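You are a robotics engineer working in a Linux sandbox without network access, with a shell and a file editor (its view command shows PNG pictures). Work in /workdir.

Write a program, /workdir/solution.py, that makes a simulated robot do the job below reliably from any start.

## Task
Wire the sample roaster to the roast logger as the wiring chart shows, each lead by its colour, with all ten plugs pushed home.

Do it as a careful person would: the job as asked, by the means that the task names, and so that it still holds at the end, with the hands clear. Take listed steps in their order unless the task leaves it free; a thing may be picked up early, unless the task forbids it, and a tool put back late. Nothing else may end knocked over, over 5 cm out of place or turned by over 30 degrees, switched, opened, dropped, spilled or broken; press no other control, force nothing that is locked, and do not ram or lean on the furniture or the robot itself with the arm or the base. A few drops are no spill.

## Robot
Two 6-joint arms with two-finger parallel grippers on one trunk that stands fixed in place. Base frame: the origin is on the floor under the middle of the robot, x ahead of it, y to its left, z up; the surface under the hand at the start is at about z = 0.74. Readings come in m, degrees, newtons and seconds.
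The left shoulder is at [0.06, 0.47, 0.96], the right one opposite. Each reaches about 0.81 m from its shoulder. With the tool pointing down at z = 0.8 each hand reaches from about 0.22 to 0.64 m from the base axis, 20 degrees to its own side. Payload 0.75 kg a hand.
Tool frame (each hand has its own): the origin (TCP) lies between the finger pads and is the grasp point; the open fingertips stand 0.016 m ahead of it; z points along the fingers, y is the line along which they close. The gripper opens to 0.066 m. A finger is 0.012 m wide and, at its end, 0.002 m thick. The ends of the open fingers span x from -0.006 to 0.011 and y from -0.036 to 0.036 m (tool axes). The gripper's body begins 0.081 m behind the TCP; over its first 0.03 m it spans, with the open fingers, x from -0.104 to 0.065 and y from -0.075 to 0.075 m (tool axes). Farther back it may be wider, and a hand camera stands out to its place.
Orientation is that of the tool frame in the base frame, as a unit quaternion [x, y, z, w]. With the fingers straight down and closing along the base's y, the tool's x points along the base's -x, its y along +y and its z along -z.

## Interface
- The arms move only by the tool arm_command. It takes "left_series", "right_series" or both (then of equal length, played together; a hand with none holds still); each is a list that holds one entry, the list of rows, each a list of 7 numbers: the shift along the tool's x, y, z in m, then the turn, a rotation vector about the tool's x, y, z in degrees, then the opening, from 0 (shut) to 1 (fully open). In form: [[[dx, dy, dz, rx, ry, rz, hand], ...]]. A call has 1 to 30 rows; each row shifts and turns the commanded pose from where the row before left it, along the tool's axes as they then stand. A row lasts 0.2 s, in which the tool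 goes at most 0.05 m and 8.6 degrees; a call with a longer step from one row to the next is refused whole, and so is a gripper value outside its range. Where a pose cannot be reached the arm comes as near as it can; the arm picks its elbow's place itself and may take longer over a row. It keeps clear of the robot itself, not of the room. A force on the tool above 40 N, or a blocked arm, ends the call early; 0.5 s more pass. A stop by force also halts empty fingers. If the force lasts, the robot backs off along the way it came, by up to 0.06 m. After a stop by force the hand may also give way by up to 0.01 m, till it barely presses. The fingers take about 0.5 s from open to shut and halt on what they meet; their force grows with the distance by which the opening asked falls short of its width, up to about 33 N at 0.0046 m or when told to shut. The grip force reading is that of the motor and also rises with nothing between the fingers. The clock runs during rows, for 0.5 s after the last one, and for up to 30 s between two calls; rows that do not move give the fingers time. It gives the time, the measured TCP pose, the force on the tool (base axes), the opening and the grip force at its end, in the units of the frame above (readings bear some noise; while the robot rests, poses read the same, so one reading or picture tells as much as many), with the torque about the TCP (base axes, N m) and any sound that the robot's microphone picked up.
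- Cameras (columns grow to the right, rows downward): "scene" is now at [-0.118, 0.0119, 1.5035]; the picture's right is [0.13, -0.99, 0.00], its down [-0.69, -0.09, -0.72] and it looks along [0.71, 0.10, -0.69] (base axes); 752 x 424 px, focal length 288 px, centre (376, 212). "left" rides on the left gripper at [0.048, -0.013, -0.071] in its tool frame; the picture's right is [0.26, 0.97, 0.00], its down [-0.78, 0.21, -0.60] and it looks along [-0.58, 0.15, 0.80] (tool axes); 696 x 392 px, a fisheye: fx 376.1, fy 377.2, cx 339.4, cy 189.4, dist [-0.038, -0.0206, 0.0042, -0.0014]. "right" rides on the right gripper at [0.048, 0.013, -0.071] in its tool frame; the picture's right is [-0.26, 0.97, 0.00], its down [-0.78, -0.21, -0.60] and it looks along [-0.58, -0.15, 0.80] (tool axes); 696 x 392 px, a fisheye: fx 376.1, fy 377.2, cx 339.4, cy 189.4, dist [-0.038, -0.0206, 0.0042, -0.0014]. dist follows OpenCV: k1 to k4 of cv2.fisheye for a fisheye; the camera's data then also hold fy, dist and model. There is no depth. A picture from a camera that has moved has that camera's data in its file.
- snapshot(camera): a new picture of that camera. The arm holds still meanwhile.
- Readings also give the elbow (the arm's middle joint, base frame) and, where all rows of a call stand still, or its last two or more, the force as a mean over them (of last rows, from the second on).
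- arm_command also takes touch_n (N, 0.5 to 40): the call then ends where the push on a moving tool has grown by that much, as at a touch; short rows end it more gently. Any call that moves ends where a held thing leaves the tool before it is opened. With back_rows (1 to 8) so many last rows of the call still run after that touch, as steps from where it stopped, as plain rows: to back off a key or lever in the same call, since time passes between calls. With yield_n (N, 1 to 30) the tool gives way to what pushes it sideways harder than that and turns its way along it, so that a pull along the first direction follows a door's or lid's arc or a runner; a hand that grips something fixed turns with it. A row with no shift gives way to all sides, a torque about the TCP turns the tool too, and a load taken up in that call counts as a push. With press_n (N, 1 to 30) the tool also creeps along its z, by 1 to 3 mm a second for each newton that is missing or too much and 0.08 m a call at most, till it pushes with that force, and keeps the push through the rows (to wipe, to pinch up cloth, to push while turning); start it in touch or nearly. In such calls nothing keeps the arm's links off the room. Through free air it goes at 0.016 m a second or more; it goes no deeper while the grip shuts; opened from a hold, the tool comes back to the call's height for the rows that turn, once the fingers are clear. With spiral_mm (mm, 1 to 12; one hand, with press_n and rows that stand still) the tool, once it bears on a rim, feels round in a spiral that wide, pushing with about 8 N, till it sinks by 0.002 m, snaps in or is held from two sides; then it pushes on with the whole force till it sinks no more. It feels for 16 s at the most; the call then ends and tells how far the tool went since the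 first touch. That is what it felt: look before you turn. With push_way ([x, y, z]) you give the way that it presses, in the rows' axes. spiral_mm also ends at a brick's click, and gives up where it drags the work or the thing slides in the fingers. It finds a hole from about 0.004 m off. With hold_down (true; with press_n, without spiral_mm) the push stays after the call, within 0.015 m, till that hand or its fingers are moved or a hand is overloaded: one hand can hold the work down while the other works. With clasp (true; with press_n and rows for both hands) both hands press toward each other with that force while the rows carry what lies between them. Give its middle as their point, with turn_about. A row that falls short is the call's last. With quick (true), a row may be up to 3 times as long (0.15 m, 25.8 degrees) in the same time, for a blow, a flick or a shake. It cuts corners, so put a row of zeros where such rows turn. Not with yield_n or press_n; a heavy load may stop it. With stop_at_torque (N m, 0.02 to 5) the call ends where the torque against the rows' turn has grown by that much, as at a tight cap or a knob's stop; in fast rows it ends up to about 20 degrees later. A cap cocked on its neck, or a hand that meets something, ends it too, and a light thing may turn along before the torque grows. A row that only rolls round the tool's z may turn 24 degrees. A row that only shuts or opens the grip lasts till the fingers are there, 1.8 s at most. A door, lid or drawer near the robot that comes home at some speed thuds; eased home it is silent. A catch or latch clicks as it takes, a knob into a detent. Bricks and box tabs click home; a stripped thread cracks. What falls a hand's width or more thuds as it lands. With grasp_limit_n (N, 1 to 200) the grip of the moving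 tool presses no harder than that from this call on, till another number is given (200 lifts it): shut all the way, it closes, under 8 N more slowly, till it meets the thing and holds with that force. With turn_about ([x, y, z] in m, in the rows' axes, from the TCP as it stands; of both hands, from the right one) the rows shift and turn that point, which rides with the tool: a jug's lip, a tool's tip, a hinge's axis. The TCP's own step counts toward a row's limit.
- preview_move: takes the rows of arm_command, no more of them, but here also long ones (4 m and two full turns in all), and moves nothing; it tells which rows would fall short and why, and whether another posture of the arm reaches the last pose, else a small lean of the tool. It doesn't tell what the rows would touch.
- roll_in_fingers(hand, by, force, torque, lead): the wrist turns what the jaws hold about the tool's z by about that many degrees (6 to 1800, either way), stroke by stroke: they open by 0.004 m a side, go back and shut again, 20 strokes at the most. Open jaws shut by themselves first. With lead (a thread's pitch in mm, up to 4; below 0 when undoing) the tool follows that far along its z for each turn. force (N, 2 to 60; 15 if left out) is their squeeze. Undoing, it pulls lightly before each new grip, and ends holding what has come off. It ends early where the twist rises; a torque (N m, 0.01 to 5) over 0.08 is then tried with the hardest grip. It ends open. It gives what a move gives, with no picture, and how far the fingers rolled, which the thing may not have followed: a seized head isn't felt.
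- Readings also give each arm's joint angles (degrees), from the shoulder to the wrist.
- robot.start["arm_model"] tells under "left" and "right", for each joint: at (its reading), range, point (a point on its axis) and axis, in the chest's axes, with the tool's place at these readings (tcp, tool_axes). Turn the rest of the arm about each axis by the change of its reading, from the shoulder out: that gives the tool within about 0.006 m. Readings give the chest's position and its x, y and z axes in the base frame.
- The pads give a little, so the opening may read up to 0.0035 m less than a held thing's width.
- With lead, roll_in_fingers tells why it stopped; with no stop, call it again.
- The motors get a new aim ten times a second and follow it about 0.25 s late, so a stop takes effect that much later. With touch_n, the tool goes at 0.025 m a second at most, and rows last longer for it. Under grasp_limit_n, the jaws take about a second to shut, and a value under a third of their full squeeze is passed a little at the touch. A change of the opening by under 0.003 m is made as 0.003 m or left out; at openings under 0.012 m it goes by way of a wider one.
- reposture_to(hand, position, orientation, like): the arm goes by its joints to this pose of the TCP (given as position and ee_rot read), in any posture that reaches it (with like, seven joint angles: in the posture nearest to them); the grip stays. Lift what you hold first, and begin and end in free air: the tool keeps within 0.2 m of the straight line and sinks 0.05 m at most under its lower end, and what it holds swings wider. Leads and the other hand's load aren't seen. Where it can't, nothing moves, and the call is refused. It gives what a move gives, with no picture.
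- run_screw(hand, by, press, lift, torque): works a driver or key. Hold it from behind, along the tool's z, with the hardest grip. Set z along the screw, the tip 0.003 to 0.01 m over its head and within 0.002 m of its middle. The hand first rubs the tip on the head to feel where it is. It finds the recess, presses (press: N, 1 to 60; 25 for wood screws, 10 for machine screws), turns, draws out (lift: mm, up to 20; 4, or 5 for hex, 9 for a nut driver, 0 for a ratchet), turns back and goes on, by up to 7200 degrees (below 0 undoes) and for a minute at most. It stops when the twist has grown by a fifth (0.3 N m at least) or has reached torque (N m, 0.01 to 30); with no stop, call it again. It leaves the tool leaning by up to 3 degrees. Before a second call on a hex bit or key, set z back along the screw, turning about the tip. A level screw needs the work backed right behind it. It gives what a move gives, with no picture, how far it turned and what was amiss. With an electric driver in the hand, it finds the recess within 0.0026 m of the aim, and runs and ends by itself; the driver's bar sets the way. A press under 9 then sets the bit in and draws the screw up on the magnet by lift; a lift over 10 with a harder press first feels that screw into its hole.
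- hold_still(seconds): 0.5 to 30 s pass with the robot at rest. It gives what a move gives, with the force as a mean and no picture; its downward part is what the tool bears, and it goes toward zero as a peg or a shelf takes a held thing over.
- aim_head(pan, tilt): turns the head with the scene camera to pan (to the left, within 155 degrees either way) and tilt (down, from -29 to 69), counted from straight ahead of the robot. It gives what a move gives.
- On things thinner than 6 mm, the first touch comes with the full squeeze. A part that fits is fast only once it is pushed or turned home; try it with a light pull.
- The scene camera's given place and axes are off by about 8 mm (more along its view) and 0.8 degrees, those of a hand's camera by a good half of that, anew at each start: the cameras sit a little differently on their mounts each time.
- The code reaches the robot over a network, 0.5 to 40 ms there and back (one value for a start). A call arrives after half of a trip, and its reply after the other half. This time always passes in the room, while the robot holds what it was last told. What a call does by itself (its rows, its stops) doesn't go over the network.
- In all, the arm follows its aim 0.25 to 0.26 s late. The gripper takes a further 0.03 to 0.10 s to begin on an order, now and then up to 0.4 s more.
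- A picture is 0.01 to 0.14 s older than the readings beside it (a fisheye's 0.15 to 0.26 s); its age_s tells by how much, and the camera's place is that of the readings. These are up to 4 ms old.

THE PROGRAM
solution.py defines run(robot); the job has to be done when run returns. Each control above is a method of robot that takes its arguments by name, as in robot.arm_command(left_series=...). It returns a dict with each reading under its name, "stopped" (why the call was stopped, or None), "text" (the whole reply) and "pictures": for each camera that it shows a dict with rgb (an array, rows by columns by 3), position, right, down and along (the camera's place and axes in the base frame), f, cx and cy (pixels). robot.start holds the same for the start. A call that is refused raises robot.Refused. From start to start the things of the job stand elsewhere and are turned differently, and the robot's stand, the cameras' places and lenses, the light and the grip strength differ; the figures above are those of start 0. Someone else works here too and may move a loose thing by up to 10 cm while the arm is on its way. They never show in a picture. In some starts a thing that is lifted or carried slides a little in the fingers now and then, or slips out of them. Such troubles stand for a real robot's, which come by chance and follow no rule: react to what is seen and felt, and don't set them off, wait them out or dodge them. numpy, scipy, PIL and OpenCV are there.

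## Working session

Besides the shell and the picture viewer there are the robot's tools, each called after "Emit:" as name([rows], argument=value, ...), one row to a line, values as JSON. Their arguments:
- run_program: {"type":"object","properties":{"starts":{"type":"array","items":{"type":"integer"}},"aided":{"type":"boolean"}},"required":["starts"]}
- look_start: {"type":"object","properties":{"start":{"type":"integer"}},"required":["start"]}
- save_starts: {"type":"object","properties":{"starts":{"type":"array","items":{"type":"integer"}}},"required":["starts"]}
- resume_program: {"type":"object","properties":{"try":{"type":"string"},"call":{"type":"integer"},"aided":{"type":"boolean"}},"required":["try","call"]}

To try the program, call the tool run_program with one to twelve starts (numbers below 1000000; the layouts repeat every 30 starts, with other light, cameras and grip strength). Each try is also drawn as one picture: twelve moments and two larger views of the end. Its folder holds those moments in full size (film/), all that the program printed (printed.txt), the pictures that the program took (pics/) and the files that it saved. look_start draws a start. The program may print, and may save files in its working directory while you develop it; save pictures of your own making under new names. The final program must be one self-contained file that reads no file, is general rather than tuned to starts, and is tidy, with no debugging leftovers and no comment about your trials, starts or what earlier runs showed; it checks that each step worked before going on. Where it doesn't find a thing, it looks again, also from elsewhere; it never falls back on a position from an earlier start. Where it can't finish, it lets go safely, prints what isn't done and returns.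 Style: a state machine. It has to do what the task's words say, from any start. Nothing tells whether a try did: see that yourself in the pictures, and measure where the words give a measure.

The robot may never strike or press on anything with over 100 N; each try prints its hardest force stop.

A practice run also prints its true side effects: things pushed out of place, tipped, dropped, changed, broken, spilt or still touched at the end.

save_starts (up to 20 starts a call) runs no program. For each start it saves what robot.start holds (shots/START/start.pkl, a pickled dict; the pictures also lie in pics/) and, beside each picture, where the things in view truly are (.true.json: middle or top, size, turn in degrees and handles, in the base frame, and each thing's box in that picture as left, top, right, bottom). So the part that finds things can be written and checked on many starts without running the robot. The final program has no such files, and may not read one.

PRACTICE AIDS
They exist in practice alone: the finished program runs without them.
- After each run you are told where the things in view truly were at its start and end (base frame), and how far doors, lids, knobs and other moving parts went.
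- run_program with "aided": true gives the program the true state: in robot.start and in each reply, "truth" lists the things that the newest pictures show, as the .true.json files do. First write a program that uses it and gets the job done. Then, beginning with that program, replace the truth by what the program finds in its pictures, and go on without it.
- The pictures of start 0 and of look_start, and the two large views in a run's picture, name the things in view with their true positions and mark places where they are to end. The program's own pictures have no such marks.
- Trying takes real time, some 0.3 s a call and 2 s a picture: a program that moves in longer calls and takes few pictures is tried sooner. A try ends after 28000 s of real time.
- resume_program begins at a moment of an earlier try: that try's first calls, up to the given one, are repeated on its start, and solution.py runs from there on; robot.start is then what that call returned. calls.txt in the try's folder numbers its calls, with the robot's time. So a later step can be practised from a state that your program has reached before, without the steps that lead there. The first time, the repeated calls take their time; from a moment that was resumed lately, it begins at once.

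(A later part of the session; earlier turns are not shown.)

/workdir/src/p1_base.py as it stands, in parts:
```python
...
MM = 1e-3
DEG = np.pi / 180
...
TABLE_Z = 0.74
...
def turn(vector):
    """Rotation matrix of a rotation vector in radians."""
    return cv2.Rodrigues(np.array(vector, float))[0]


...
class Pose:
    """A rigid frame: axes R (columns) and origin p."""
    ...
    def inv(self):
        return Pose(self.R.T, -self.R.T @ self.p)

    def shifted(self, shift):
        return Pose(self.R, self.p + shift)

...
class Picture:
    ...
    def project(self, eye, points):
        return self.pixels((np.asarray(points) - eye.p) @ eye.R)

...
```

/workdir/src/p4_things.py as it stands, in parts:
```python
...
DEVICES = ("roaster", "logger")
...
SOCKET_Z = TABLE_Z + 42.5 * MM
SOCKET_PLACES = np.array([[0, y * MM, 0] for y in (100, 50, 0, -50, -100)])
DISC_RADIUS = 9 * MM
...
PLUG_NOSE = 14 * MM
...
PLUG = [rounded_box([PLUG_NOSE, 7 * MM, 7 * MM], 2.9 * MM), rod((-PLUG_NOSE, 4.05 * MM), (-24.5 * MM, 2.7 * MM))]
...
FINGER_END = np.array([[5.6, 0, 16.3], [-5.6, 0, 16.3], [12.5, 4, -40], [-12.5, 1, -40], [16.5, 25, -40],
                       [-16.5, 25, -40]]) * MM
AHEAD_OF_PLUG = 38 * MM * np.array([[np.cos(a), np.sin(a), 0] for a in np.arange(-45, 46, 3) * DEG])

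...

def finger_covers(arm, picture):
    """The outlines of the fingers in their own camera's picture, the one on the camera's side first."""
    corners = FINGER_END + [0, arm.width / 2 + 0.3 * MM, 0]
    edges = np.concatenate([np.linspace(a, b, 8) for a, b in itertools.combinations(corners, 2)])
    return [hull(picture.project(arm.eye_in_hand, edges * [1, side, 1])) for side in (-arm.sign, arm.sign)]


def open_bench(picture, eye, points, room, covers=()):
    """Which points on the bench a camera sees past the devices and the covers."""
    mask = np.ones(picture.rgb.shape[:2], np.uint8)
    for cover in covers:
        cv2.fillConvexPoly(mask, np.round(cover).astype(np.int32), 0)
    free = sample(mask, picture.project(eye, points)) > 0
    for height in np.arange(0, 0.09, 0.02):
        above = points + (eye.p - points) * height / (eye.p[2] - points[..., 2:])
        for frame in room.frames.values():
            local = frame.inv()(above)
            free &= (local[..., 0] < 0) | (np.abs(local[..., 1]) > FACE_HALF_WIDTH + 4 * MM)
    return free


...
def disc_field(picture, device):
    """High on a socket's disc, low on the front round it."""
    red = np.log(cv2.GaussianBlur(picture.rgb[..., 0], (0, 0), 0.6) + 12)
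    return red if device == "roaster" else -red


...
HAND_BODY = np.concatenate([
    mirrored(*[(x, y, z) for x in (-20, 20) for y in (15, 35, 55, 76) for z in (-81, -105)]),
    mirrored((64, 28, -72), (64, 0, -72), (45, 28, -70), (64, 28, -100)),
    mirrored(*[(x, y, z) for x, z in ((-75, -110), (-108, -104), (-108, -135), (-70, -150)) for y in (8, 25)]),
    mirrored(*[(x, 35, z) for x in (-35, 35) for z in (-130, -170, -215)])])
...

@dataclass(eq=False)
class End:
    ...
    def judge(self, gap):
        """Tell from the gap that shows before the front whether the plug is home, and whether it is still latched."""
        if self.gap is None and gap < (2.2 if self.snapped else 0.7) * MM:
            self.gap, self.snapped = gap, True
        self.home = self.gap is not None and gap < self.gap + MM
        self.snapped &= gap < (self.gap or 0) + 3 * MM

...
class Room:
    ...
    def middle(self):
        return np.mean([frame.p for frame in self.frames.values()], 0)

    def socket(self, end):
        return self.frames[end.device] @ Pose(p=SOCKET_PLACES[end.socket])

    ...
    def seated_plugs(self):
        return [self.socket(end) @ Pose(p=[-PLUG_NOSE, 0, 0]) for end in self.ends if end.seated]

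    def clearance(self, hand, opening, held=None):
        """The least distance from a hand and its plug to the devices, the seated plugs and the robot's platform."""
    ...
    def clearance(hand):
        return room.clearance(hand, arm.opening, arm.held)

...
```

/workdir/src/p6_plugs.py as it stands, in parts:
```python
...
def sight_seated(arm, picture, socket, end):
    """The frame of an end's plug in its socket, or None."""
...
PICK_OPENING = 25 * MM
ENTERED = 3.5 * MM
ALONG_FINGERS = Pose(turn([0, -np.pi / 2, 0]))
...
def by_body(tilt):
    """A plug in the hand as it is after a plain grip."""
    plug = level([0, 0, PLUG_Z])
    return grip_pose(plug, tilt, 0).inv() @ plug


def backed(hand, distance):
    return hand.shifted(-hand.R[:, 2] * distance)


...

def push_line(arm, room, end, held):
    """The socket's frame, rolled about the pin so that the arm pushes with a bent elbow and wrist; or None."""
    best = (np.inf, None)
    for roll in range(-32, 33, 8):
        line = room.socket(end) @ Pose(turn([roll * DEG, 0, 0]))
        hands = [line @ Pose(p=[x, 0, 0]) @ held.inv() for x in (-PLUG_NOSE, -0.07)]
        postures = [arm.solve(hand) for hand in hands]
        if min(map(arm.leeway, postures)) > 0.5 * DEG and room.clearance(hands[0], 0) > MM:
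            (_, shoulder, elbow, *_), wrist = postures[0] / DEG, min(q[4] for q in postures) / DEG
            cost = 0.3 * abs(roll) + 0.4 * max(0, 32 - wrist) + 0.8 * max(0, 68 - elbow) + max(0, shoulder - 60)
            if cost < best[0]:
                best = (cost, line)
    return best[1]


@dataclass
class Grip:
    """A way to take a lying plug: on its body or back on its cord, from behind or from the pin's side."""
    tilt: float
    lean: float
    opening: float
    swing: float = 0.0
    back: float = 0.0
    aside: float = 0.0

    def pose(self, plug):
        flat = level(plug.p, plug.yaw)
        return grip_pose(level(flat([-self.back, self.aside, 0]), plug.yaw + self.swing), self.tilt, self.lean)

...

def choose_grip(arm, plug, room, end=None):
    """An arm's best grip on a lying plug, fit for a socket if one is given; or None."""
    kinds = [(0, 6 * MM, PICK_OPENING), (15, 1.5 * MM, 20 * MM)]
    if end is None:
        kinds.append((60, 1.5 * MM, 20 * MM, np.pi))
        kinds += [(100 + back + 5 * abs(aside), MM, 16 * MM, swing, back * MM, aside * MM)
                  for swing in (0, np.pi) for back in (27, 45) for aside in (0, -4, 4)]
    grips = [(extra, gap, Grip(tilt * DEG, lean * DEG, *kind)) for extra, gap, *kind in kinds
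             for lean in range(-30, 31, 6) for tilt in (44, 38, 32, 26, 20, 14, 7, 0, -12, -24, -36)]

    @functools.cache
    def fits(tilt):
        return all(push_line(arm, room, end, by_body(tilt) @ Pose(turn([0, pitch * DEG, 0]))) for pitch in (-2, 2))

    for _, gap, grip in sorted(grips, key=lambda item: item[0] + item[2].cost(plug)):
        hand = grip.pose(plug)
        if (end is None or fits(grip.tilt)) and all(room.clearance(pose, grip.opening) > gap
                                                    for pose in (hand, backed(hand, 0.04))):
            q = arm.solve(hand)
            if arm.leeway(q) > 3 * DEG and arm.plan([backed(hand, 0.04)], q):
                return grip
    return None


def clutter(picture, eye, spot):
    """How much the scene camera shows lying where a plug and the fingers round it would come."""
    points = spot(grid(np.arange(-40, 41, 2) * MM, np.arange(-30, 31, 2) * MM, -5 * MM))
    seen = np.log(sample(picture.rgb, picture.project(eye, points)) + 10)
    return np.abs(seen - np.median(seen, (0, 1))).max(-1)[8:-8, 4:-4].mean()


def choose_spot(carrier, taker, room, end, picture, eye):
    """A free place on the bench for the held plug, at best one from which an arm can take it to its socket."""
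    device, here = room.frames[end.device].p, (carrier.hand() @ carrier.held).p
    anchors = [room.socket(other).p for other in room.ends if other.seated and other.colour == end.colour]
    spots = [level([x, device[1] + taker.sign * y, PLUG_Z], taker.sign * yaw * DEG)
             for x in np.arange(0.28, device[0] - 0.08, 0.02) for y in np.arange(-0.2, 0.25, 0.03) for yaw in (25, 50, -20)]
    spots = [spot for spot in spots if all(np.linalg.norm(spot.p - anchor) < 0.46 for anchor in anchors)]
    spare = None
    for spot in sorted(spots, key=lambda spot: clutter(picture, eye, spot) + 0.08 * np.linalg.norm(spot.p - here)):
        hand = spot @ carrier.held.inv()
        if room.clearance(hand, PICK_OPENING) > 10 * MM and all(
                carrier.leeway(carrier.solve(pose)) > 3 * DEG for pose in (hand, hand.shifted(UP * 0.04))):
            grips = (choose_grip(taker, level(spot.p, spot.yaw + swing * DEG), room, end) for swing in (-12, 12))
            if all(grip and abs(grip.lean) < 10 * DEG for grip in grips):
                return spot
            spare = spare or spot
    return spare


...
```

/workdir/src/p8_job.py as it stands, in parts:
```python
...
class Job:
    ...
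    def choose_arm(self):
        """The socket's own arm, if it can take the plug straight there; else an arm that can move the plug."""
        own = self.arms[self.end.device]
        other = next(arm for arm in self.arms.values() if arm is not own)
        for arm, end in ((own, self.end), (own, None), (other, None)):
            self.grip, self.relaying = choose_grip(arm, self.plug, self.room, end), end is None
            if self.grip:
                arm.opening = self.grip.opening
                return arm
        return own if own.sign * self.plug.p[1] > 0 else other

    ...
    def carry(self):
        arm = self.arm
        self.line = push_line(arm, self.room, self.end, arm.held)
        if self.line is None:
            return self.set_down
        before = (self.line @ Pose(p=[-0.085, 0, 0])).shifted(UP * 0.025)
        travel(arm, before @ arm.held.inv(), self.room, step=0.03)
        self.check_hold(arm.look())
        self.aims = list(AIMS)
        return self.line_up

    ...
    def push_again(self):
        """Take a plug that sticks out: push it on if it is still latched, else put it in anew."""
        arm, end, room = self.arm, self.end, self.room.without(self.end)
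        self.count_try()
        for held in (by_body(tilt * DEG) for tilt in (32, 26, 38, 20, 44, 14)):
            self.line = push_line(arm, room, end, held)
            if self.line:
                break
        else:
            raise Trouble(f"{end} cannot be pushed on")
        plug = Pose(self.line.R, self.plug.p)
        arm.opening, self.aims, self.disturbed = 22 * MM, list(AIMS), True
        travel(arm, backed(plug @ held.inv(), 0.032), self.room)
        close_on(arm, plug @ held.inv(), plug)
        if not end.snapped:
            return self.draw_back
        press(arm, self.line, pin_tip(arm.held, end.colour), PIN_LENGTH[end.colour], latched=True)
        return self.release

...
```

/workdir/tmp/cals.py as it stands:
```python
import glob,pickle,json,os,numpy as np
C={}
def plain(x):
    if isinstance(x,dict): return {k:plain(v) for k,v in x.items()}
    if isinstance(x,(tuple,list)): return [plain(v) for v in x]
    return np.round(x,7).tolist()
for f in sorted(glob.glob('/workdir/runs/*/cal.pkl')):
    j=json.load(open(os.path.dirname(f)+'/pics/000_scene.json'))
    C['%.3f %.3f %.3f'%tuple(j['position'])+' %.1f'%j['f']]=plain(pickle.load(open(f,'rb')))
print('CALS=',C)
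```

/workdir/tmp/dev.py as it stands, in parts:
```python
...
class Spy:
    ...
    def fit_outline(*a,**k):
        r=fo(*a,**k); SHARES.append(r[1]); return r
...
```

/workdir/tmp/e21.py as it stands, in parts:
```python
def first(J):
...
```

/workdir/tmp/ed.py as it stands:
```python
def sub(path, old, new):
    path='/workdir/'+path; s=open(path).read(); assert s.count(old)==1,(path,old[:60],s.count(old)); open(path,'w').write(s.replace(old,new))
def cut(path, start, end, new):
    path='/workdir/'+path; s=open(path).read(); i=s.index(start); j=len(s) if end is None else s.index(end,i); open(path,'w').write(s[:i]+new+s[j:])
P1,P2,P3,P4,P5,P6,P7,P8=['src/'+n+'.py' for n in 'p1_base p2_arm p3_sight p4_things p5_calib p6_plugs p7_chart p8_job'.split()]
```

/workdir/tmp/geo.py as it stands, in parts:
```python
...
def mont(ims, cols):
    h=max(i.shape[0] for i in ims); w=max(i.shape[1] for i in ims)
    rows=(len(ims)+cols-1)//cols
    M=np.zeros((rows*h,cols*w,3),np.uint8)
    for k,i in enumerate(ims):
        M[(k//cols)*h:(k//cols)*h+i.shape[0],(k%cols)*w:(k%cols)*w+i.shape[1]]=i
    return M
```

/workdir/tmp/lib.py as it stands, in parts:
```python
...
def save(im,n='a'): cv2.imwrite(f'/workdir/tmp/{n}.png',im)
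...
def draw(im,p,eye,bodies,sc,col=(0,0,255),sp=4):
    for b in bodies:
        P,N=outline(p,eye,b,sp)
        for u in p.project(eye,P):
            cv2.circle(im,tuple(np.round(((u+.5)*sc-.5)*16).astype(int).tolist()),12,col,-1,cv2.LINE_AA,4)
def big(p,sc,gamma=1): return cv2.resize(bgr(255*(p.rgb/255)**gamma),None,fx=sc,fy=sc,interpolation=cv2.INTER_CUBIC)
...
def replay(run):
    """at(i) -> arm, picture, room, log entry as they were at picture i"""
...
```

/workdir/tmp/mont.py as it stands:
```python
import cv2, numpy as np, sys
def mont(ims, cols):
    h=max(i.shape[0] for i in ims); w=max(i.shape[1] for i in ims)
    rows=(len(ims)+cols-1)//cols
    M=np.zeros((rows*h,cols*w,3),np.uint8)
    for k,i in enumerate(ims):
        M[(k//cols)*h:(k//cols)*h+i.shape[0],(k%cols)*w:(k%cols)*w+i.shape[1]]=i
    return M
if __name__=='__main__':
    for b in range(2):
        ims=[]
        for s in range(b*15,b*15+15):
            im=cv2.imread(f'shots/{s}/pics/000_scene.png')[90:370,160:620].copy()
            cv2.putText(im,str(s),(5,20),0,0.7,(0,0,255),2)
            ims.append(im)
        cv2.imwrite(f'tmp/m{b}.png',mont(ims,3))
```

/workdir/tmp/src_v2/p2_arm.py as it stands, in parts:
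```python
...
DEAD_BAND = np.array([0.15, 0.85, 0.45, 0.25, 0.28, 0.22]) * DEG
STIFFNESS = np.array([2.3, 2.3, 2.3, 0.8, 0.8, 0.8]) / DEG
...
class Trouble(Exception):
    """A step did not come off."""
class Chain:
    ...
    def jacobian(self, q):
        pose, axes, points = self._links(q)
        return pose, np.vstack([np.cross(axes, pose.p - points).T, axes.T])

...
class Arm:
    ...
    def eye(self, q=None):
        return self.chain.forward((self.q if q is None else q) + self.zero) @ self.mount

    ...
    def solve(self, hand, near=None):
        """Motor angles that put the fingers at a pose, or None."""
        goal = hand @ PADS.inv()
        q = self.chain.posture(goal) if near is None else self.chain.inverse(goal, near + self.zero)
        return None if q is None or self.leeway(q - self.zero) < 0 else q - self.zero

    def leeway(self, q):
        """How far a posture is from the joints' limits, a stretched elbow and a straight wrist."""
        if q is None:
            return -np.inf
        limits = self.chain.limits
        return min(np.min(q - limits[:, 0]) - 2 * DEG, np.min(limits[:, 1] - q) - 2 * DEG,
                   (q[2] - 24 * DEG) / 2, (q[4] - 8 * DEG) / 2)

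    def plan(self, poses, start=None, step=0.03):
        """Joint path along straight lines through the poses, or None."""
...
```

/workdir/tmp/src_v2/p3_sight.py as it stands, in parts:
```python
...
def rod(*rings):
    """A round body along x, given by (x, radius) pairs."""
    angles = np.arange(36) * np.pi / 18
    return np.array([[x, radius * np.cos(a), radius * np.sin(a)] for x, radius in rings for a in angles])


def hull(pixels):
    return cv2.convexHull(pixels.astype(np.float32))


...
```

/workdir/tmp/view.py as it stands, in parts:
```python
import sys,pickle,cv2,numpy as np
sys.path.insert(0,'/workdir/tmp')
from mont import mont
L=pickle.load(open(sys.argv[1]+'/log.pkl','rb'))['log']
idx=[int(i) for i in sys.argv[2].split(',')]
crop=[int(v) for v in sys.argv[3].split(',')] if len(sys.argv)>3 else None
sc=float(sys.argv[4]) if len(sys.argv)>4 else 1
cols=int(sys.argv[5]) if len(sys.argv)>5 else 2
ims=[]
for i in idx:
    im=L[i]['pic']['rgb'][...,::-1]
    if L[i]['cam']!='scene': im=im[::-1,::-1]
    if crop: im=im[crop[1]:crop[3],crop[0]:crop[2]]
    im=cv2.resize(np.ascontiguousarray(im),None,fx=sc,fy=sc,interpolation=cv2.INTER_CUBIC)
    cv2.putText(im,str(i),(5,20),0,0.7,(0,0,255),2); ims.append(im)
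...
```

```bash
cd /workdir && sed -n '120,396p' runs/031_start71/notes.txt | grep "press\|creep 1[3-9]\|creep 2\|seated \[" | grep -v "creep 1[0-9]: (-1[4-9]\|(-2[0-9]" | sed -E 's/creep ([0-9]+):.*(\([^)]*\) \([^)]*\) \([^)]*\)) #/creep \1 \2 #/' | cut -c5-250 | head -36; python3 tmp/view.py runs/031_start71 58,65,67,68,72,73 100,0,596,392 0.85 3
```

```text
 creep 16 (4.6 -0.5 -0.3) (5.2 -0.7 -0.4) (7.8 -0.5 -0.2) #58
 press 5: (9.1 -0.5 -0.4 15N) (10.0 -0.7 -0.4 24N) (10.8 -0.9 -0.3 22N) (14.5 -0.7 -0.1 22N) (14.7 -0.7 -0.4 30N) q [ 20.  28. 113. -66.  27.  67.] #58
 sight_seated [-14.    0.5   0.2] [18.5 -0.1  1.1] #59 0.73 0.73 0.73 0.73 0.40 0.40
 creep 13 (3.0 0.1 -0.5) (3.1 0.1 -0.7) (3.2 -0.1 -1.2) #65
 press 7: (3.2 0.1 -1.5 31N) (3.3 0.2 -1.6 17N) (3.3 0.3 -1.7 19N) (3.2 0.3 -2.3 27N) (3.2 0.4 -2.5 26N) (3.3 0.5 -2.6 25N) (3.4 0.6 -2.5 23N) q [ 52.  61.  51. -16.  27.  78.] #65
 creep 14 (4.9 0.3 -0.7) (4.9 0.2 -0.9) (4.9 0.2 -0.9) #67
 press 11: (5.1 0.3 -1.1 9N) (5.1 0.3 -1.2 27N) (5.2 0.7 -1.6 35N) (5.2 0.8 -1.7 30N) (5.2 0.8 -1.8 14N) (5.2 0.9 -1.8 38N) (5.4 1.1 -2.4 15N) (5.6 1.2 -2.5 17N) (12.4 0.2 1.0 13N) (14.0 0.3 0.7 38N) (14.4 -0.1 1.1 15N) q [50. 62. 48. -9. 30. 69.
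 sight_seated [-18.2  -1.4  -0.6] [36.  -0.4  0.6] #68 0.88 0.88 0.90
 creep 13 (1.4 0.5 -0.8) (1.5 0.7 -0.9) (1.5 0.6 -0.9) #70
 press 4: (1.6 0.6 -1.4 30N) (1.6 0.8 -1.5 19N) (1.7 0.9 -1.5 14N) (1.7 1.2 -2.5 16N) q [ 52.  62.  50. -16.  27.  77.] #70
 creep 15 (3.3 -0.2 -0.1) (3.3 -0.2 -0.2) (3.7 0.1 -1.6) #72
 press 4: (5.6 0.1 -1.8 13N) (5.8 0.1 -1.8 24N) (8.9 0.1 -1.3 13N) (8.7 -0.2 -1.3 14N) q [50. 63. 46. -8. 30. 68.] #72
 sight_seated [-20.5  -1.   -0.9] [35.3  0.1  2.3] #73 0.96 0.90 0.86
 creep 13 (1.6 0.4 0.0) (1.9 -0.0 -0.6) (2.0 0.2 -1.2) #75
 press 4: (2.0 0.4 -1.4 26N) (2.1 0.5 -1.6 32N) (2.3 1.0 -2.1 30N) (2.1 0.6 -2.3 14N) q [ 52.  63.  47. -13.  29.  75.] #75
 creep 14 (2.7 0.9 -0.3) (2.7 0.8 -0.4) (2.8 0.9 -0.7) #77
 press 7: (2.7 1.0 -1.0 32N) (3.5 1.4 -3.3 39N) (3.7 1.9 -3.6 14N) (4.1 1.9 -4.9 11N) (4.2 2.1 -5.0 13N) (8.8 0.5 -3.9 28N) (11.8 0.4 -1.5 12N) q [49. 65. 42.  0. 33. 59.] #77
 sight_seated [-18.8  -1.3  -1. ] [34.1 -0.2  2.6] #78 0.91 0.89 0.88
 creep 14 (3.4 0.2 -0.9) (3.4 0.3 -1.0) (3.4 0.3 -1.1) #80
 press 4: (3.7 0.2 -1.3 30N) (3.8 0.5 -1.4 31N) (3.7 0.8 -1.4 36N) (4.0 0.1 -2.5 13N) q [ 52.  63.  46. -13.  31.  74.] #80
 creep 15 (1.9 -0.0 -0.4) (1.9 -0.1 -0.5) (2.0 -0.1 -0.8) #89
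 press 4: (2.0 0.1 -1.5 26N) (2.0 0.2 -1.6 26N) (2.0 0.3 -1.7 29N) (2.0 0.3 -1.8 26N) q [ 54.  60.  56. -41.  24. 103.] #89
 creep 15 (1.2 0.7 -0.6) (1.3 0.7 -0.7) (1.4 0.8 -0.9) #91
 press 4: (1.4 0.7 -1.5 23N) (1.5 0.8 -1.7 27N) (1.5 0.9 -1.8 24N) (1.6 1.0 -1.8 20N) q [ 53.  60.  56. -35.  23.  96.] #91
 press 13: (4.5 -5.2 2.8 9N) (4.8 0.7 2.5 20N) (4.8 1.6 1.4 21N) (4.9 3.3 -0.2 24N) (4.9 3.7 -0.3 9N) (5.0 4.3 -0.7 9N) (4.8 2.2 -3.4 12N) (8.1 -1.4 -2.7 16N) (8.2 -1.3 -2.8 10N) (9.4 -1.4 -1.5 10N) (12.8 -1.1 0.8 14N) (13.3 -0.9 1.3 28N) (12.8 -
 sight_seated [-20.5  -0.7  -0.5] [37.7 -0.6  1.9] #94 0.94 0.90 0.92
 creep 14 (2.4 -0.1 -0.7) (2.3 -0.1 -0.7) (2.4 -0.0 -0.9) #96
 press 9: (2.5 0.0 -1.0 29N) (2.6 0.5 -1.4 23N) (2.7 0.7 -1.5 36N) (2.8 1.1 -1.8 25N) (2.8 1.5 -1.9 19N) (3.1 1.8 -2.4 17N) (3.6 1.8 -3.0 19N) (12.3 0.5 0.9 14N) (12.3 -0.0 1.1 7N) q [50. 63. 47. -7. 28. 67.] #96
 sight_seated [-18.3  -0.6  -0.5] [35.5  0.2  0.8] #97 0.94 0.92 0.87
 creep 14 (3.7 0.5 -0.9) (3.8 0.3 -1.1) (3.8 0.4 -1.2) #99
 press 8: (3.9 0.6 -1.4 30N) (4.1 0.7 -1.8 37N) (4.3 1.1 -2.1 21N) (4.1 1.3 -2.6 33N) (4.5 1.7 -3.2 28N) (5.4 1.6 -4.1 18N) (12.7 -0.4 0.5 15N) (12.7 -0.7 0.9 15N) q [ 50.  63.  46. -10.  29.  70.] #99
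 sight_seated [-19.3  -0.7  -0.7] [37.9  0.3  1.2] #100 0.94 0.90 0.91
 creep 13 (2.9 -0.5 -0.3) (3.0 -0.4 -0.3) (3.1 -0.2 -1.6) #102
 press 3: (5.8 -0.2 -1.3 12N) (8.7 -0.1 -1.2 27N) (9.1 -0.3 -1.3 1N) q [ 51.  64.  45. -11.  30.  73.] #102
 sight_seated [-20.1  -0.8  -0.5] [34.2 -0.4  1.3] #103 0.90 0.90 0.87
 creep 14 (4.5 0.2 -0.8) (4.5 0.2 -0.9) (4.5 0.2 -1.2) #105
```

View /workdir/tmp/a.png

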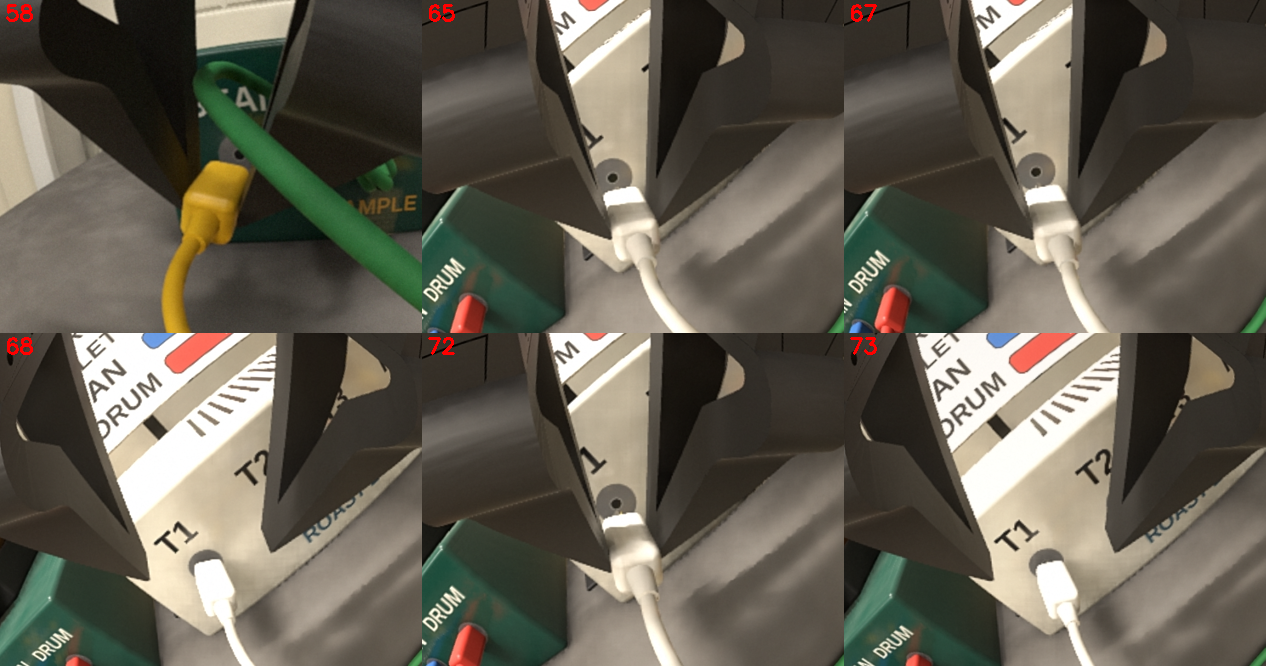

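```bash
cd /workdir && cat > tmp/an63.py <<'EOF'
from lib import *
D,at,E=replay('031_start71'); ims=[]
for i in (65,68):
    a,p,room,l=at(i); f=room.frames['logger']
    im=big(p,1); draw(im,p,a.eye(),[f(rod((0,DISC_RADIUS))+k) for k in SOCKET_PLACES],1,(255,0,0),3)
    cv2.polylines(im,[np.round(c).astype(np.int32) for c in finger_covers(a,p)],True,(0,255,0))
    ims.append(np.ascontiguousarray(im[::-1,::-1]))
save(mont(ims,2))
L=at(58)[0]; R=at(65)[0]; tau=DEAD_BAND*STIFFNESS
def show(a,y,sgn):
  for tilt in (7,14,20,26,32,38,44):
    o=[]
    for roll in (-16,0,16,32,44,56):
        hs=[Pose(turn([sgn*roll*DEG,0,0]),[0.536,y,SOCKET_Z])@Pose(p=[x,0,0])@by_body(tilt*DEG).inv() for x in (-0.014,-0.07)]
        q=[a.solve(h) for h in hs]
        if any(v is None for v in q): o.append('      -       '); continue
        _,J=a.chain.jacobian(q[0]+a.zero); Ji=np.linalg.inv(J).T[:3]*tau
        o.append('e%3.0f w%2.0f f%2.0f/%2.0f'%(q[0][2]/DEG,min(v[4] for v in q)/DEG,np.abs(Ji[0]).sum(),max(np.linalg.norm(Ji@s) for s in itertools.product((-1,1),repeat=6))))
    print(tilt,' | '.join(o))
print('R T1'); show(R,0.085,1); print('L T1'); show(L,0.085,-1)
EOF
cd tmp && python3 an63.py
```

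```text
R T1
7       -        |       -        |       -        |       -        |       -        |       -       
14       -        |       -        |       -        |       -        | e 42 w24 f20/29 | e 52 w23 f17/23
20       -        |       -        |       -        |       -        | e 49 w15 f16/24 | e 58 w17 f16/22
26       -        |       -        |       -        | e 40 w25 f19/28 |       -        | e 62 w12 f17/23
32       -        |       -        |       -        | e 46 w23 f16/25 |       -        |       -       
38       -        |       -        |       -        | e 49 w24 f15/24 | e 60 w11 f16/24 | e 66 w12 f10/18
44       -        |       -        |       -        | e 51 w28 f14/24 | e 60 w17 f13/21 | e 66 w18 f10/18
L T1
7       -        | e 40 w65 f22/28 | e 61 w46 f14/17 | e 73 w34 f12/15 | e 79 w35 f12/14 | e 83 w44 f12/13
14       -        | e 52 w56 f15/20 | e 69 w37 f12/15 | e 81 w24 f11/14 | e 86 w27 f11/13 | e 89 w39 f11/12
20 e 37 w72 f22/32 | e 60 w50 f13/17 | e 75 w29 f11/14 | e 86 w15 f11/13 | e 91 w22 f11/13 | e 94 w35 f10/12
26 e 48 w66 f15/23 | e 67 w45 f12/16 | e 80 w24 f11/13 |       -        | e 95 w19 f12/13 | e 98 w33 f10/12
32 e 56 w62 f12/19 | e 72 w42 f10/15 | e 84 w21 f11/13 |       -        | e 98 w17 f11/13 | e101 w32 f 9/11
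38 e 63 w59 f11/17 | e 77 w40 f10/14 | e 88 w22 f10/14 |       -        |       -        | e103 w34 f 9/11
44 e 68 w56 f 9/16 | e 80 w40 f 9/14 | e 90 w24 f 9/13 |       -        | e102 w26 f 8/11 |       -       
```

View /workdir/tmp/a.png

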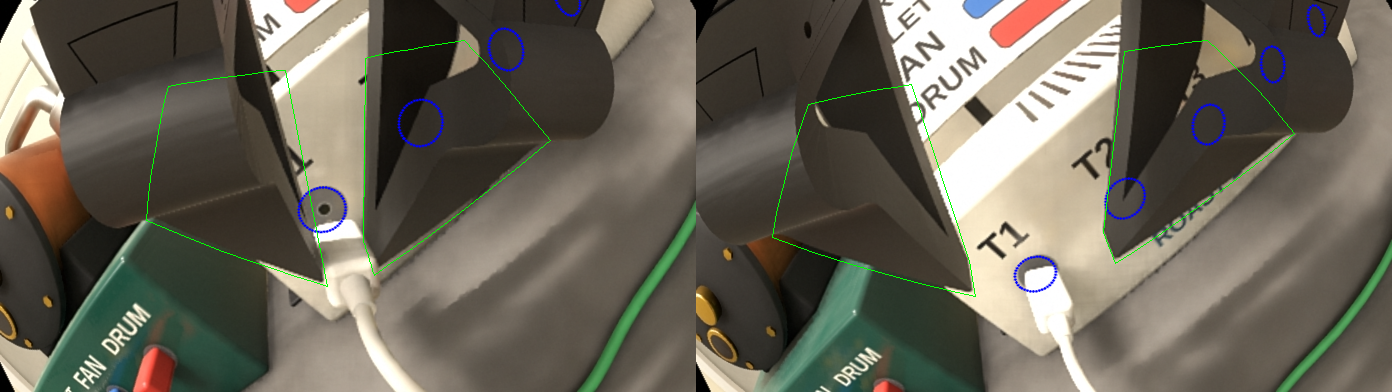

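```bash
cd /workdir/tmp && cat > x.py <<'EOF'
from ed import *
sub(P4,'''AHEAD_OF_PLUG =''','''FINGER_ROOT = np.array(list(itertools.product((-60, 12), (4, 42), (-44, -80)))) * MM
AHEAD_OF_PLUG =''')
cut(P4,'def finger_covers(','def open_bench(','''def finger_covers(arm, picture):
    """The outlines of the fingers' parts in their own camera's picture, the end on the camera's side first."""
    covers = []
    for part, side in itertools.product((FINGER_END, FINGER_ROOT), (-arm.sign, arm.sign)):
        corners = (part + [0, arm.width / 2 + 0.3 * MM, 0]) * [1, side, 1]
        edges = np.concatenate([np.linspace(a, b, 8) for a, b in itertools.combinations(corners, 2)])
        covers.append(hull(picture.project(arm.eye_in_hand, edges)))
    return covers


''')
EOF
python3 x.py; cat > an64.py <<'EOF'
from lib import *
D,at,E=replay('031_start71'); ims=[]
for i in (65,68,16,57):
    a,p,room,l=at(i); f=room.frames['logger']
    im=big(p,1,0.6)
    cv2.polylines(im,[np.round(c).astype(np.int32) for c in finger_covers(a,p)],True,(0,255,0))
    ims.append(cv2.resize(np.ascontiguousarray(im[::-1,::-1]),None,fx=.8,fy=.8))
save(mont(ims,2))
EOF
python3 an64.py
```

```text
(no output)
```

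View /workdir/tmp/a.png

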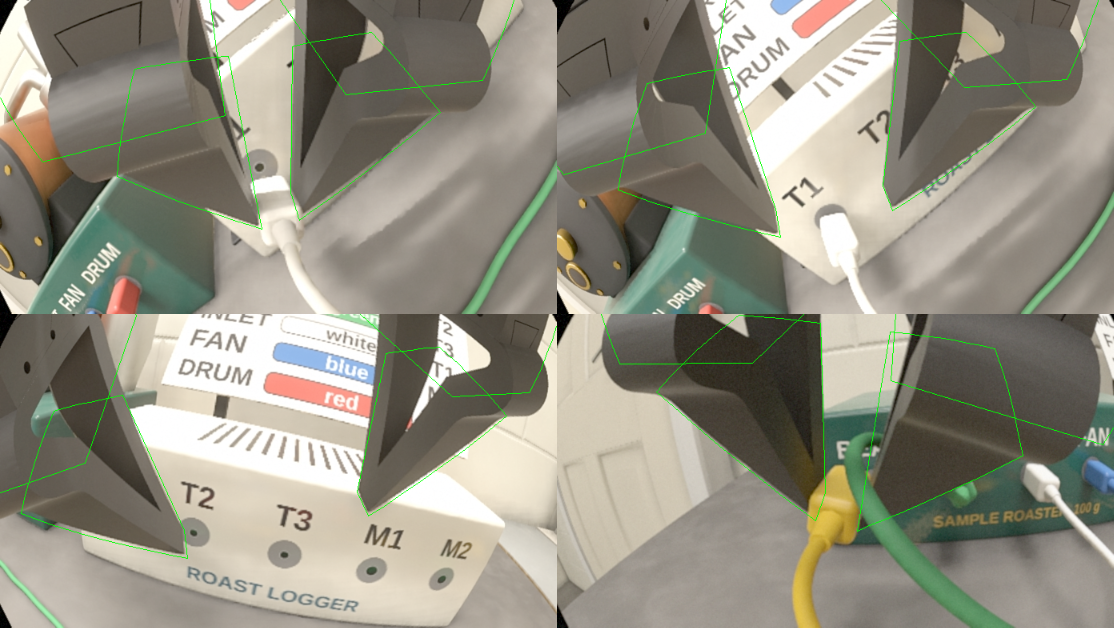

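```bash
cd /workdir/tmp && sed -i 's/itertools.product((-60, 12), (4, 42), (-44, -80))/itertools.product((-35, 13), (12, 42), (-39, -80))/' ../src/p4_things.py && cat > an65.py <<'EOF'
from lib import *
import collections
def front(arm,picture,device,frame,plugs,ks,rot=0):
    eye, body = frame.inv() @ arm.eye(), np.concatenate([PLUG[0] * 1.05, rod((28 * MM, 2.5 * MM))])
    covers = finger_covers(arm, picture) + [hull(picture.project(arm.eye(), plug(body))) for plug in plugs]
    discs = [rod((0, DISC_RADIUS)) + SOCKET_PLACES[k] for k in ks if 0<=k<5]
    c=SOCKET_PLACES[ks[0]]
    mv=lambda x: Pose(p=c)@Pose(turn(x[3:]),x[:3])@Pose(p=-c)
    x, share = fit_outline(picture, disc_field(picture, device), discs, lambda x: mv(x).inv()@eye,
                           np.r_[np.full(3, 2 * MM),np.full(3,rot*DEG+1e-6)], (12, 6, 3, 2), covers)
    return frame @ mv(x),share
R=collections.defaultdict(lambda:collections.defaultdict(list)); SH=collections.defaultdict(list)
for run in '030_start58 030_start64 030_start65 031_start48 031_start66 031_start67 031_start68 031_start69 031_start70 031_start73'.split():
    D,at,E=replay(run)
    for i,l in enumerate(D['log']):
        if l['state']!='check': continue
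        a,p,room,l=at(i); e=[e for e in room.ends if (e.colour,e.device)==l['end'][:2]][0]; k=e.socket
        for name,ks,rot in (('all',[k]+[j for j in range(5) if j!=k],0),('own',[k],0),('near',[k,k-1,k+1],0),('rot',[k]+[j for j in range(5) if j!=k],1)):
            f,sh=front(a,p,e.device,room.frames[e.device],room.seated_plugs(),ks,rot); s=f@Pose(p=SOCKET_PLACES[k]); pl=sight_seated(a,p,s,e); SH[name].append(sh)
            if pl and s.inv()(pl.p)[0]>-0.017: R[name][run,e.device,e.colour].append(-s.inv()(pl.p)[0]*1000-14)
for n,r in R.items():
  for dev in DEVICES:
    v=[x for k,x in r.items() if k[1]==dev]; A=np.concatenate(v); d=np.concatenate([np.array(x[1:])-x[0] for x in v])
    print(n,dev,len(A),'abs %.2f+-%.2f [%.1f %.1f]'%(A.mean(),A.std(),A.min(),A.max()),'diff %.2f+-%.2f [%.1f %.1f]'%(d.mean(),d.std(),d.min(),d.max()),np.percentile(SH[n],[0,2,10,50]))
EOF
time python3 an65.py
```

```text
all roaster 150 abs 0.15+-0.51 [-1.5 1.3] diff 0.57+-0.49 [-1.2 1.6] [0.  0.7 0.8 1. ]
all logger 140 abs -0.60+-0.29 [-1.4 0.2] diff -0.01+-0.24 [-0.7 0.8] [0.  0.7 0.8 1. ]
own roaster 149 abs 0.03+-0.72 [-1.9 2.5] diff 0.30+-0.60 [-0.7 3.0] [0. 0. 0. 1.]
own logger 140 abs -0.56+-0.30 [-1.2 0.1] diff 0.09+-0.24 [-0.6 0.7] [0. 0. 0. 1.]
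near roaster 150 abs -0.08+-0.65 [-1.9 2.5] diff 0.65+-0.53 [-0.6 3.3] [0.  0.  0.8 1. ]
near logger 140 abs -0.55+-0.28 [-1.3 0.1] diff 0.02+-0.25 [-0.6 0.7] [0.  0.  0.8 1. ]
rot roaster 150 abs 0.13+-0.48 [-1.5 1.3] diff 0.36+-0.42 [-0.7 1.6] [0.  0.7 0.9 1. ]
rot logger 140 abs -0.59+-0.29 [-1.4 0.0] diff 0.02+-0.20 [-0.6 0.5] [0.  0.7 0.9 1. ]
real	3m36.034s
user	3m34.288s
sys	0m1.682s
```

```bash
cd /workdir/tmp && cat > x.py <<'EOF'
from ed import *
sub(P4,'self.gap + MM','self.gap + 1.3 * MM')
cut(P6,'def push_line(','@dataclass','''def push_line(arm, room, end, held):
    """The socket's frame, rolled about the pin so that the arm pushes with a bent elbow and wrist, or None.

    Returns first a measure of how awkward that posture still is.
    """
    best = (np.inf, None)
    for roll in range(-48, 49, 8):
        line = room.socket(end) @ Pose(turn([roll * DEG, 0, 0]))
        hands = [line @ Pose(p=[x, 0, 0]) @ held.inv() for x in (-PLUG_NOSE, -0.07)]
        if room.clearance(hands[0], 0) < MM or hands[0](HAND_BODY)[:, 2].min() < TABLE_Z + 17 * MM:
            continue
        postures = [arm.solve(hand) for hand in hands]
        if min(map(arm.leeway, postures)) > 0.5 * DEG:
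            (_, shoulder, elbow, *_), wrist = postures[0] / DEG, min(q[4] for q in postures) / DEG
            cost = 0.3 * abs(roll) + 0.4 * max(0, 32 - wrist) + 0.06 * max(0, 70 - elbow) ** 2 + max(0, shoulder - 60)
            if cost < best[0]:
                best = (cost, line)
    return best


def push_costs(arm, room, end):
    """How awkward the push at a socket would be, for each tilt of the fingers on the plug."""
    return {tilt: max(push_line(arm, room, end, by_body(tilt) @ Pose(turn([0, pitch * DEG, 0])))[0] for pitch in (-2, 2))
            if tilt >= 0 else np.inf for tilt in TILTS}


''')
sub(P6,'ENTERED = 3.5','TILTS = np.radians([44, 38, 32, 26, 20, 14, 7, 0, -12, -24, -36])\nENTERED = 3.5')
cut(P6,'def choose_grip(','def clutter(','''def choose_grip(arm, plug, room, costs=None):
    """An arm's best grip on a lying plug, fit for a push if that push's costs are given; or None."""
    kinds = [(0, 6 * MM, PICK_OPENING), (15, 1.5 * MM, 20 * MM)]
    if costs is None:
        costs = dict.fromkeys(TILTS, 0)
        kinds.append((60, 1.5 * MM, 20 * MM, np.pi))
        kinds += [(100 + back + 5 * abs(aside), MM, 16 * MM, swing, back * MM, aside * MM)
                  for swing in (0, np.pi) for back in (27, 45) for aside in (0, -4, 4)]
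    grips = [(extra + cost, gap, Grip(tilt, lean * DEG, *kind)) for extra, gap, *kind in kinds
             for lean in range(-30, 31, 6) for tilt, cost in costs.items() if cost < min(costs.values()) + 35]
    for _, gap, grip in sorted(grips, key=lambda item: item[0] + item[2].cost(plug)):
        hand = grip.pose(plug)
        if all(room.clearance(pose, grip.opening) > gap for pose in (hand, backed(hand, 0.04))):
            q = arm.solve(hand)
            if arm.leeway(q) > 3 * DEG and arm.plan([backed(hand, 0.04)], q):
                return grip
    return None


''')
sub(P6,"    spare = None\n","    spare, costs = None, push_costs(taker, room, end)\n")
sub(P6,"swing * DEG), room, end) for","swing * DEG), room, costs) for")
sub(P8,'''        for arm, end in ((own, self.end), (own, None), (other, None)):
            self.grip, self.relaying = choose_grip(arm, self.plug, self.room, end), end is None
''','''        for arm, costs in ((own, push_costs(own, self.room, self.end)), (own, None), (other, None)):
            self.grip, self.relaying = choose_grip(arm, self.plug, self.room, costs), costs is None
''')
sub(P8,"self.line = push_line(arm, self.room, self.end, arm.held)","_, self.line = push_line(arm, self.room, self.end, arm.held)")
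cut(P8,"        for held in (by_body(tilt","        plug = Pose(self.line.R","""        costs = push_costs(arm, room, end)
        held = by_body(min(costs, key=lambda tilt: costs[tilt] + abs(tilt / DEG - 32)))
        _, self.line = push_line(arm, room, end, held)
        if self.line is None:
            raise Trouble(f"{end} cannot be pushed on")
""")
EOF
python3 x.py; cat > an66.py <<'EOF'
from lib import *
import time
D,at,E=replay('031_start71'); L=at(58)[0]; R,p,room,l=at(65); F=dict(room.frames)
for dx,dy in ((0,0),(0,-0.05),(0,-0.2),(-0.05,-0.2)):
  room.frames={k:v.shifted([dx,dy,0]) for k,v in F.items()}; o=[]
  for e in room.ends: e.seated=False
  for e in sorted(room.ends,key=lambda e:(DEVICES.index(e.device),abs(room.socket(e).p[1]-room.middle[1]))):
    a=L if e.device=='roaster' else R; t=time.process_time(); c=push_costs(a,room,e); t=time.process_time()-t
    b=min(c,key=lambda k:c[k]+abs(k/DEG-32)); _,line=push_line(a,room,e,by_body(b)); q=a.solve(line@Pose(p=[-.014,0,0])@by_body(b).inv())/DEG
    o.append('t%.0f r%.0f e%.0f w%.0f c%.0f'%(b/DEG,line.roll/DEG,q[2],q[4],c[b])); e.seated=True
  print(dx,dy,'%.1fs'%t,' | '.join(o))
EOF
python3 an66.py; grep -n "survey the yellow plug for socket 1\|locate the white plug for socket 1" ../runs/031_start7[01]/notes.txt | head -8
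```

```text
0 0 0.9s t32 r0 e95 w31 c1 | t32 r8 e99 w34 c2 | t32 r8 e106 w29 c4 | t32 r16 e109 w32 c5 | t32 r16 e114 w27 c7 | t38 r40 e57 w15 c31 | t32 r32 e66 w18 c18 | t32 r16 e67 w33 c7 | t32 r0 e67 w46 c1 | t32 r0 e80 w39 c0
0 -0.05 0.9s t32 r0 e85 w37 c0 | t32 r0 e95 w31 c1 | t32 r8 e99 w34 c2 | t32 r8 e106 w29 c4 | t32 r16 e109 w32 c5 | t32 r32 e65 w18 c19 | t32 r16 e67 w33 c7 | t32 r0 e67 w46 c2 | t32 r0 e80 w39 c0 | t32 r0 e91 w33 c1
0 -0.2 0.9s t32 r-24 e66 w27 c13 | t32 r-8 e66 w41 c4 | t32 r0 e73 w44 c0 | t32 r0 e85 w37 c0 | t32 r0 e95 w31 c1 | t32 r0 e79 w39 c0 | t32 r0 e90 w33 c1 | t32 r-8 e95 w36 c2 | t32 r-8 e102 w30 c4 | t32 r-16 e106 w34 c5
-0.05 -0.2 0.6s t32 r-16 e71 w34 c5 | t32 r0 e71 w48 c0 | t32 r0 e84 w41 c0 | t32 r0 e96 w35 c0 | t32 r0 e105 w29 c1 | t32 r0 e90 w37 c0 | t32 r0 e101 w31 c1 | t32 r-8 e105 w35 c2 | t32 r-8 e113 w29 c4 | t32 r-16 e116 w33 c5
../runs/031_start70/notes.txt:129:353 survey the yellow plug for socket 1 of the roaster
../runs/031_start70/notes.txt:131:355 locate the white plug for socket 1 of the logger
../runs/031_start70/notes.txt:316:802 survey the yellow plug for socket 1 of the roaster
../runs/031_start71/notes.txt:115:296 survey the yellow plug for socket 1 of the roaster
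../runs/031_start71/notes.txt:139:359 survey the yellow plug for socket 1 of the roaster
../runs/031_start71/notes.txt:141:361 locate the white plug for socket 1 of the logger
../runs/031_start71/notes.txt:251:695 locate the white plug for socket 1 of the logger
../runs/031_start71/notes.txt:493:1383 locate the white plug for socket 1 of the logger
```

```bash
cd /workdir && ls && wc -l src/*.py && cat build.sh && cat tmp/sum.sh
```

```text
build.sh
pics
runs
shots
solution.py
src
start0
tmp
  136 src/p1_base.py
  232 src/p2_arm.py
  117 src/p3_sight.py
  343 src/p4_things.py
   95 src/p5_calib.py
  286 src/p6_plugs.py
   60 src/p7_chart.py
  311 src/p8_job.py
 1580 total
#!/bin/bash
cd /workdir; for f in src/p*.py; do cat $f; echo; echo; done > solution.py
if [ -n "$1" ]; then python3 tmp/cals.py >> solution.py; cat tmp/dev.py tmp/$1.py >> solution.py; fi
#!/bin/bash
# short account of runs
for r in "$@"; do f=/workdir/runs/$r/notes.txt; echo "== $r $(tail -1 /workdir/runs/$r/printed.txt)"
grep -n "TROUBLE\|grip.* True\|_held None\|front None\|seated None\|stopped\|short by\|push_again\|set_down\|search \|fit_disc" $f | cut -c1-${W:-130}
echo "  seat: $(grep "sight_seated \[" $f | sed -E 's/.*sight_seated \[ *([-0-9.]+).*/\1/' | tr '\n' ' ')"
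echo "  maxN: $(grep " press " $f | python3 -c "
import sys,re
print(*[max(map(int,re.findall(r'(\d+)N',l)),default=0) for l in sys.stdin])")"
[ -n "$C" ] && grep "pair_off\|rms" $f | cut -c1-130
done; true
```

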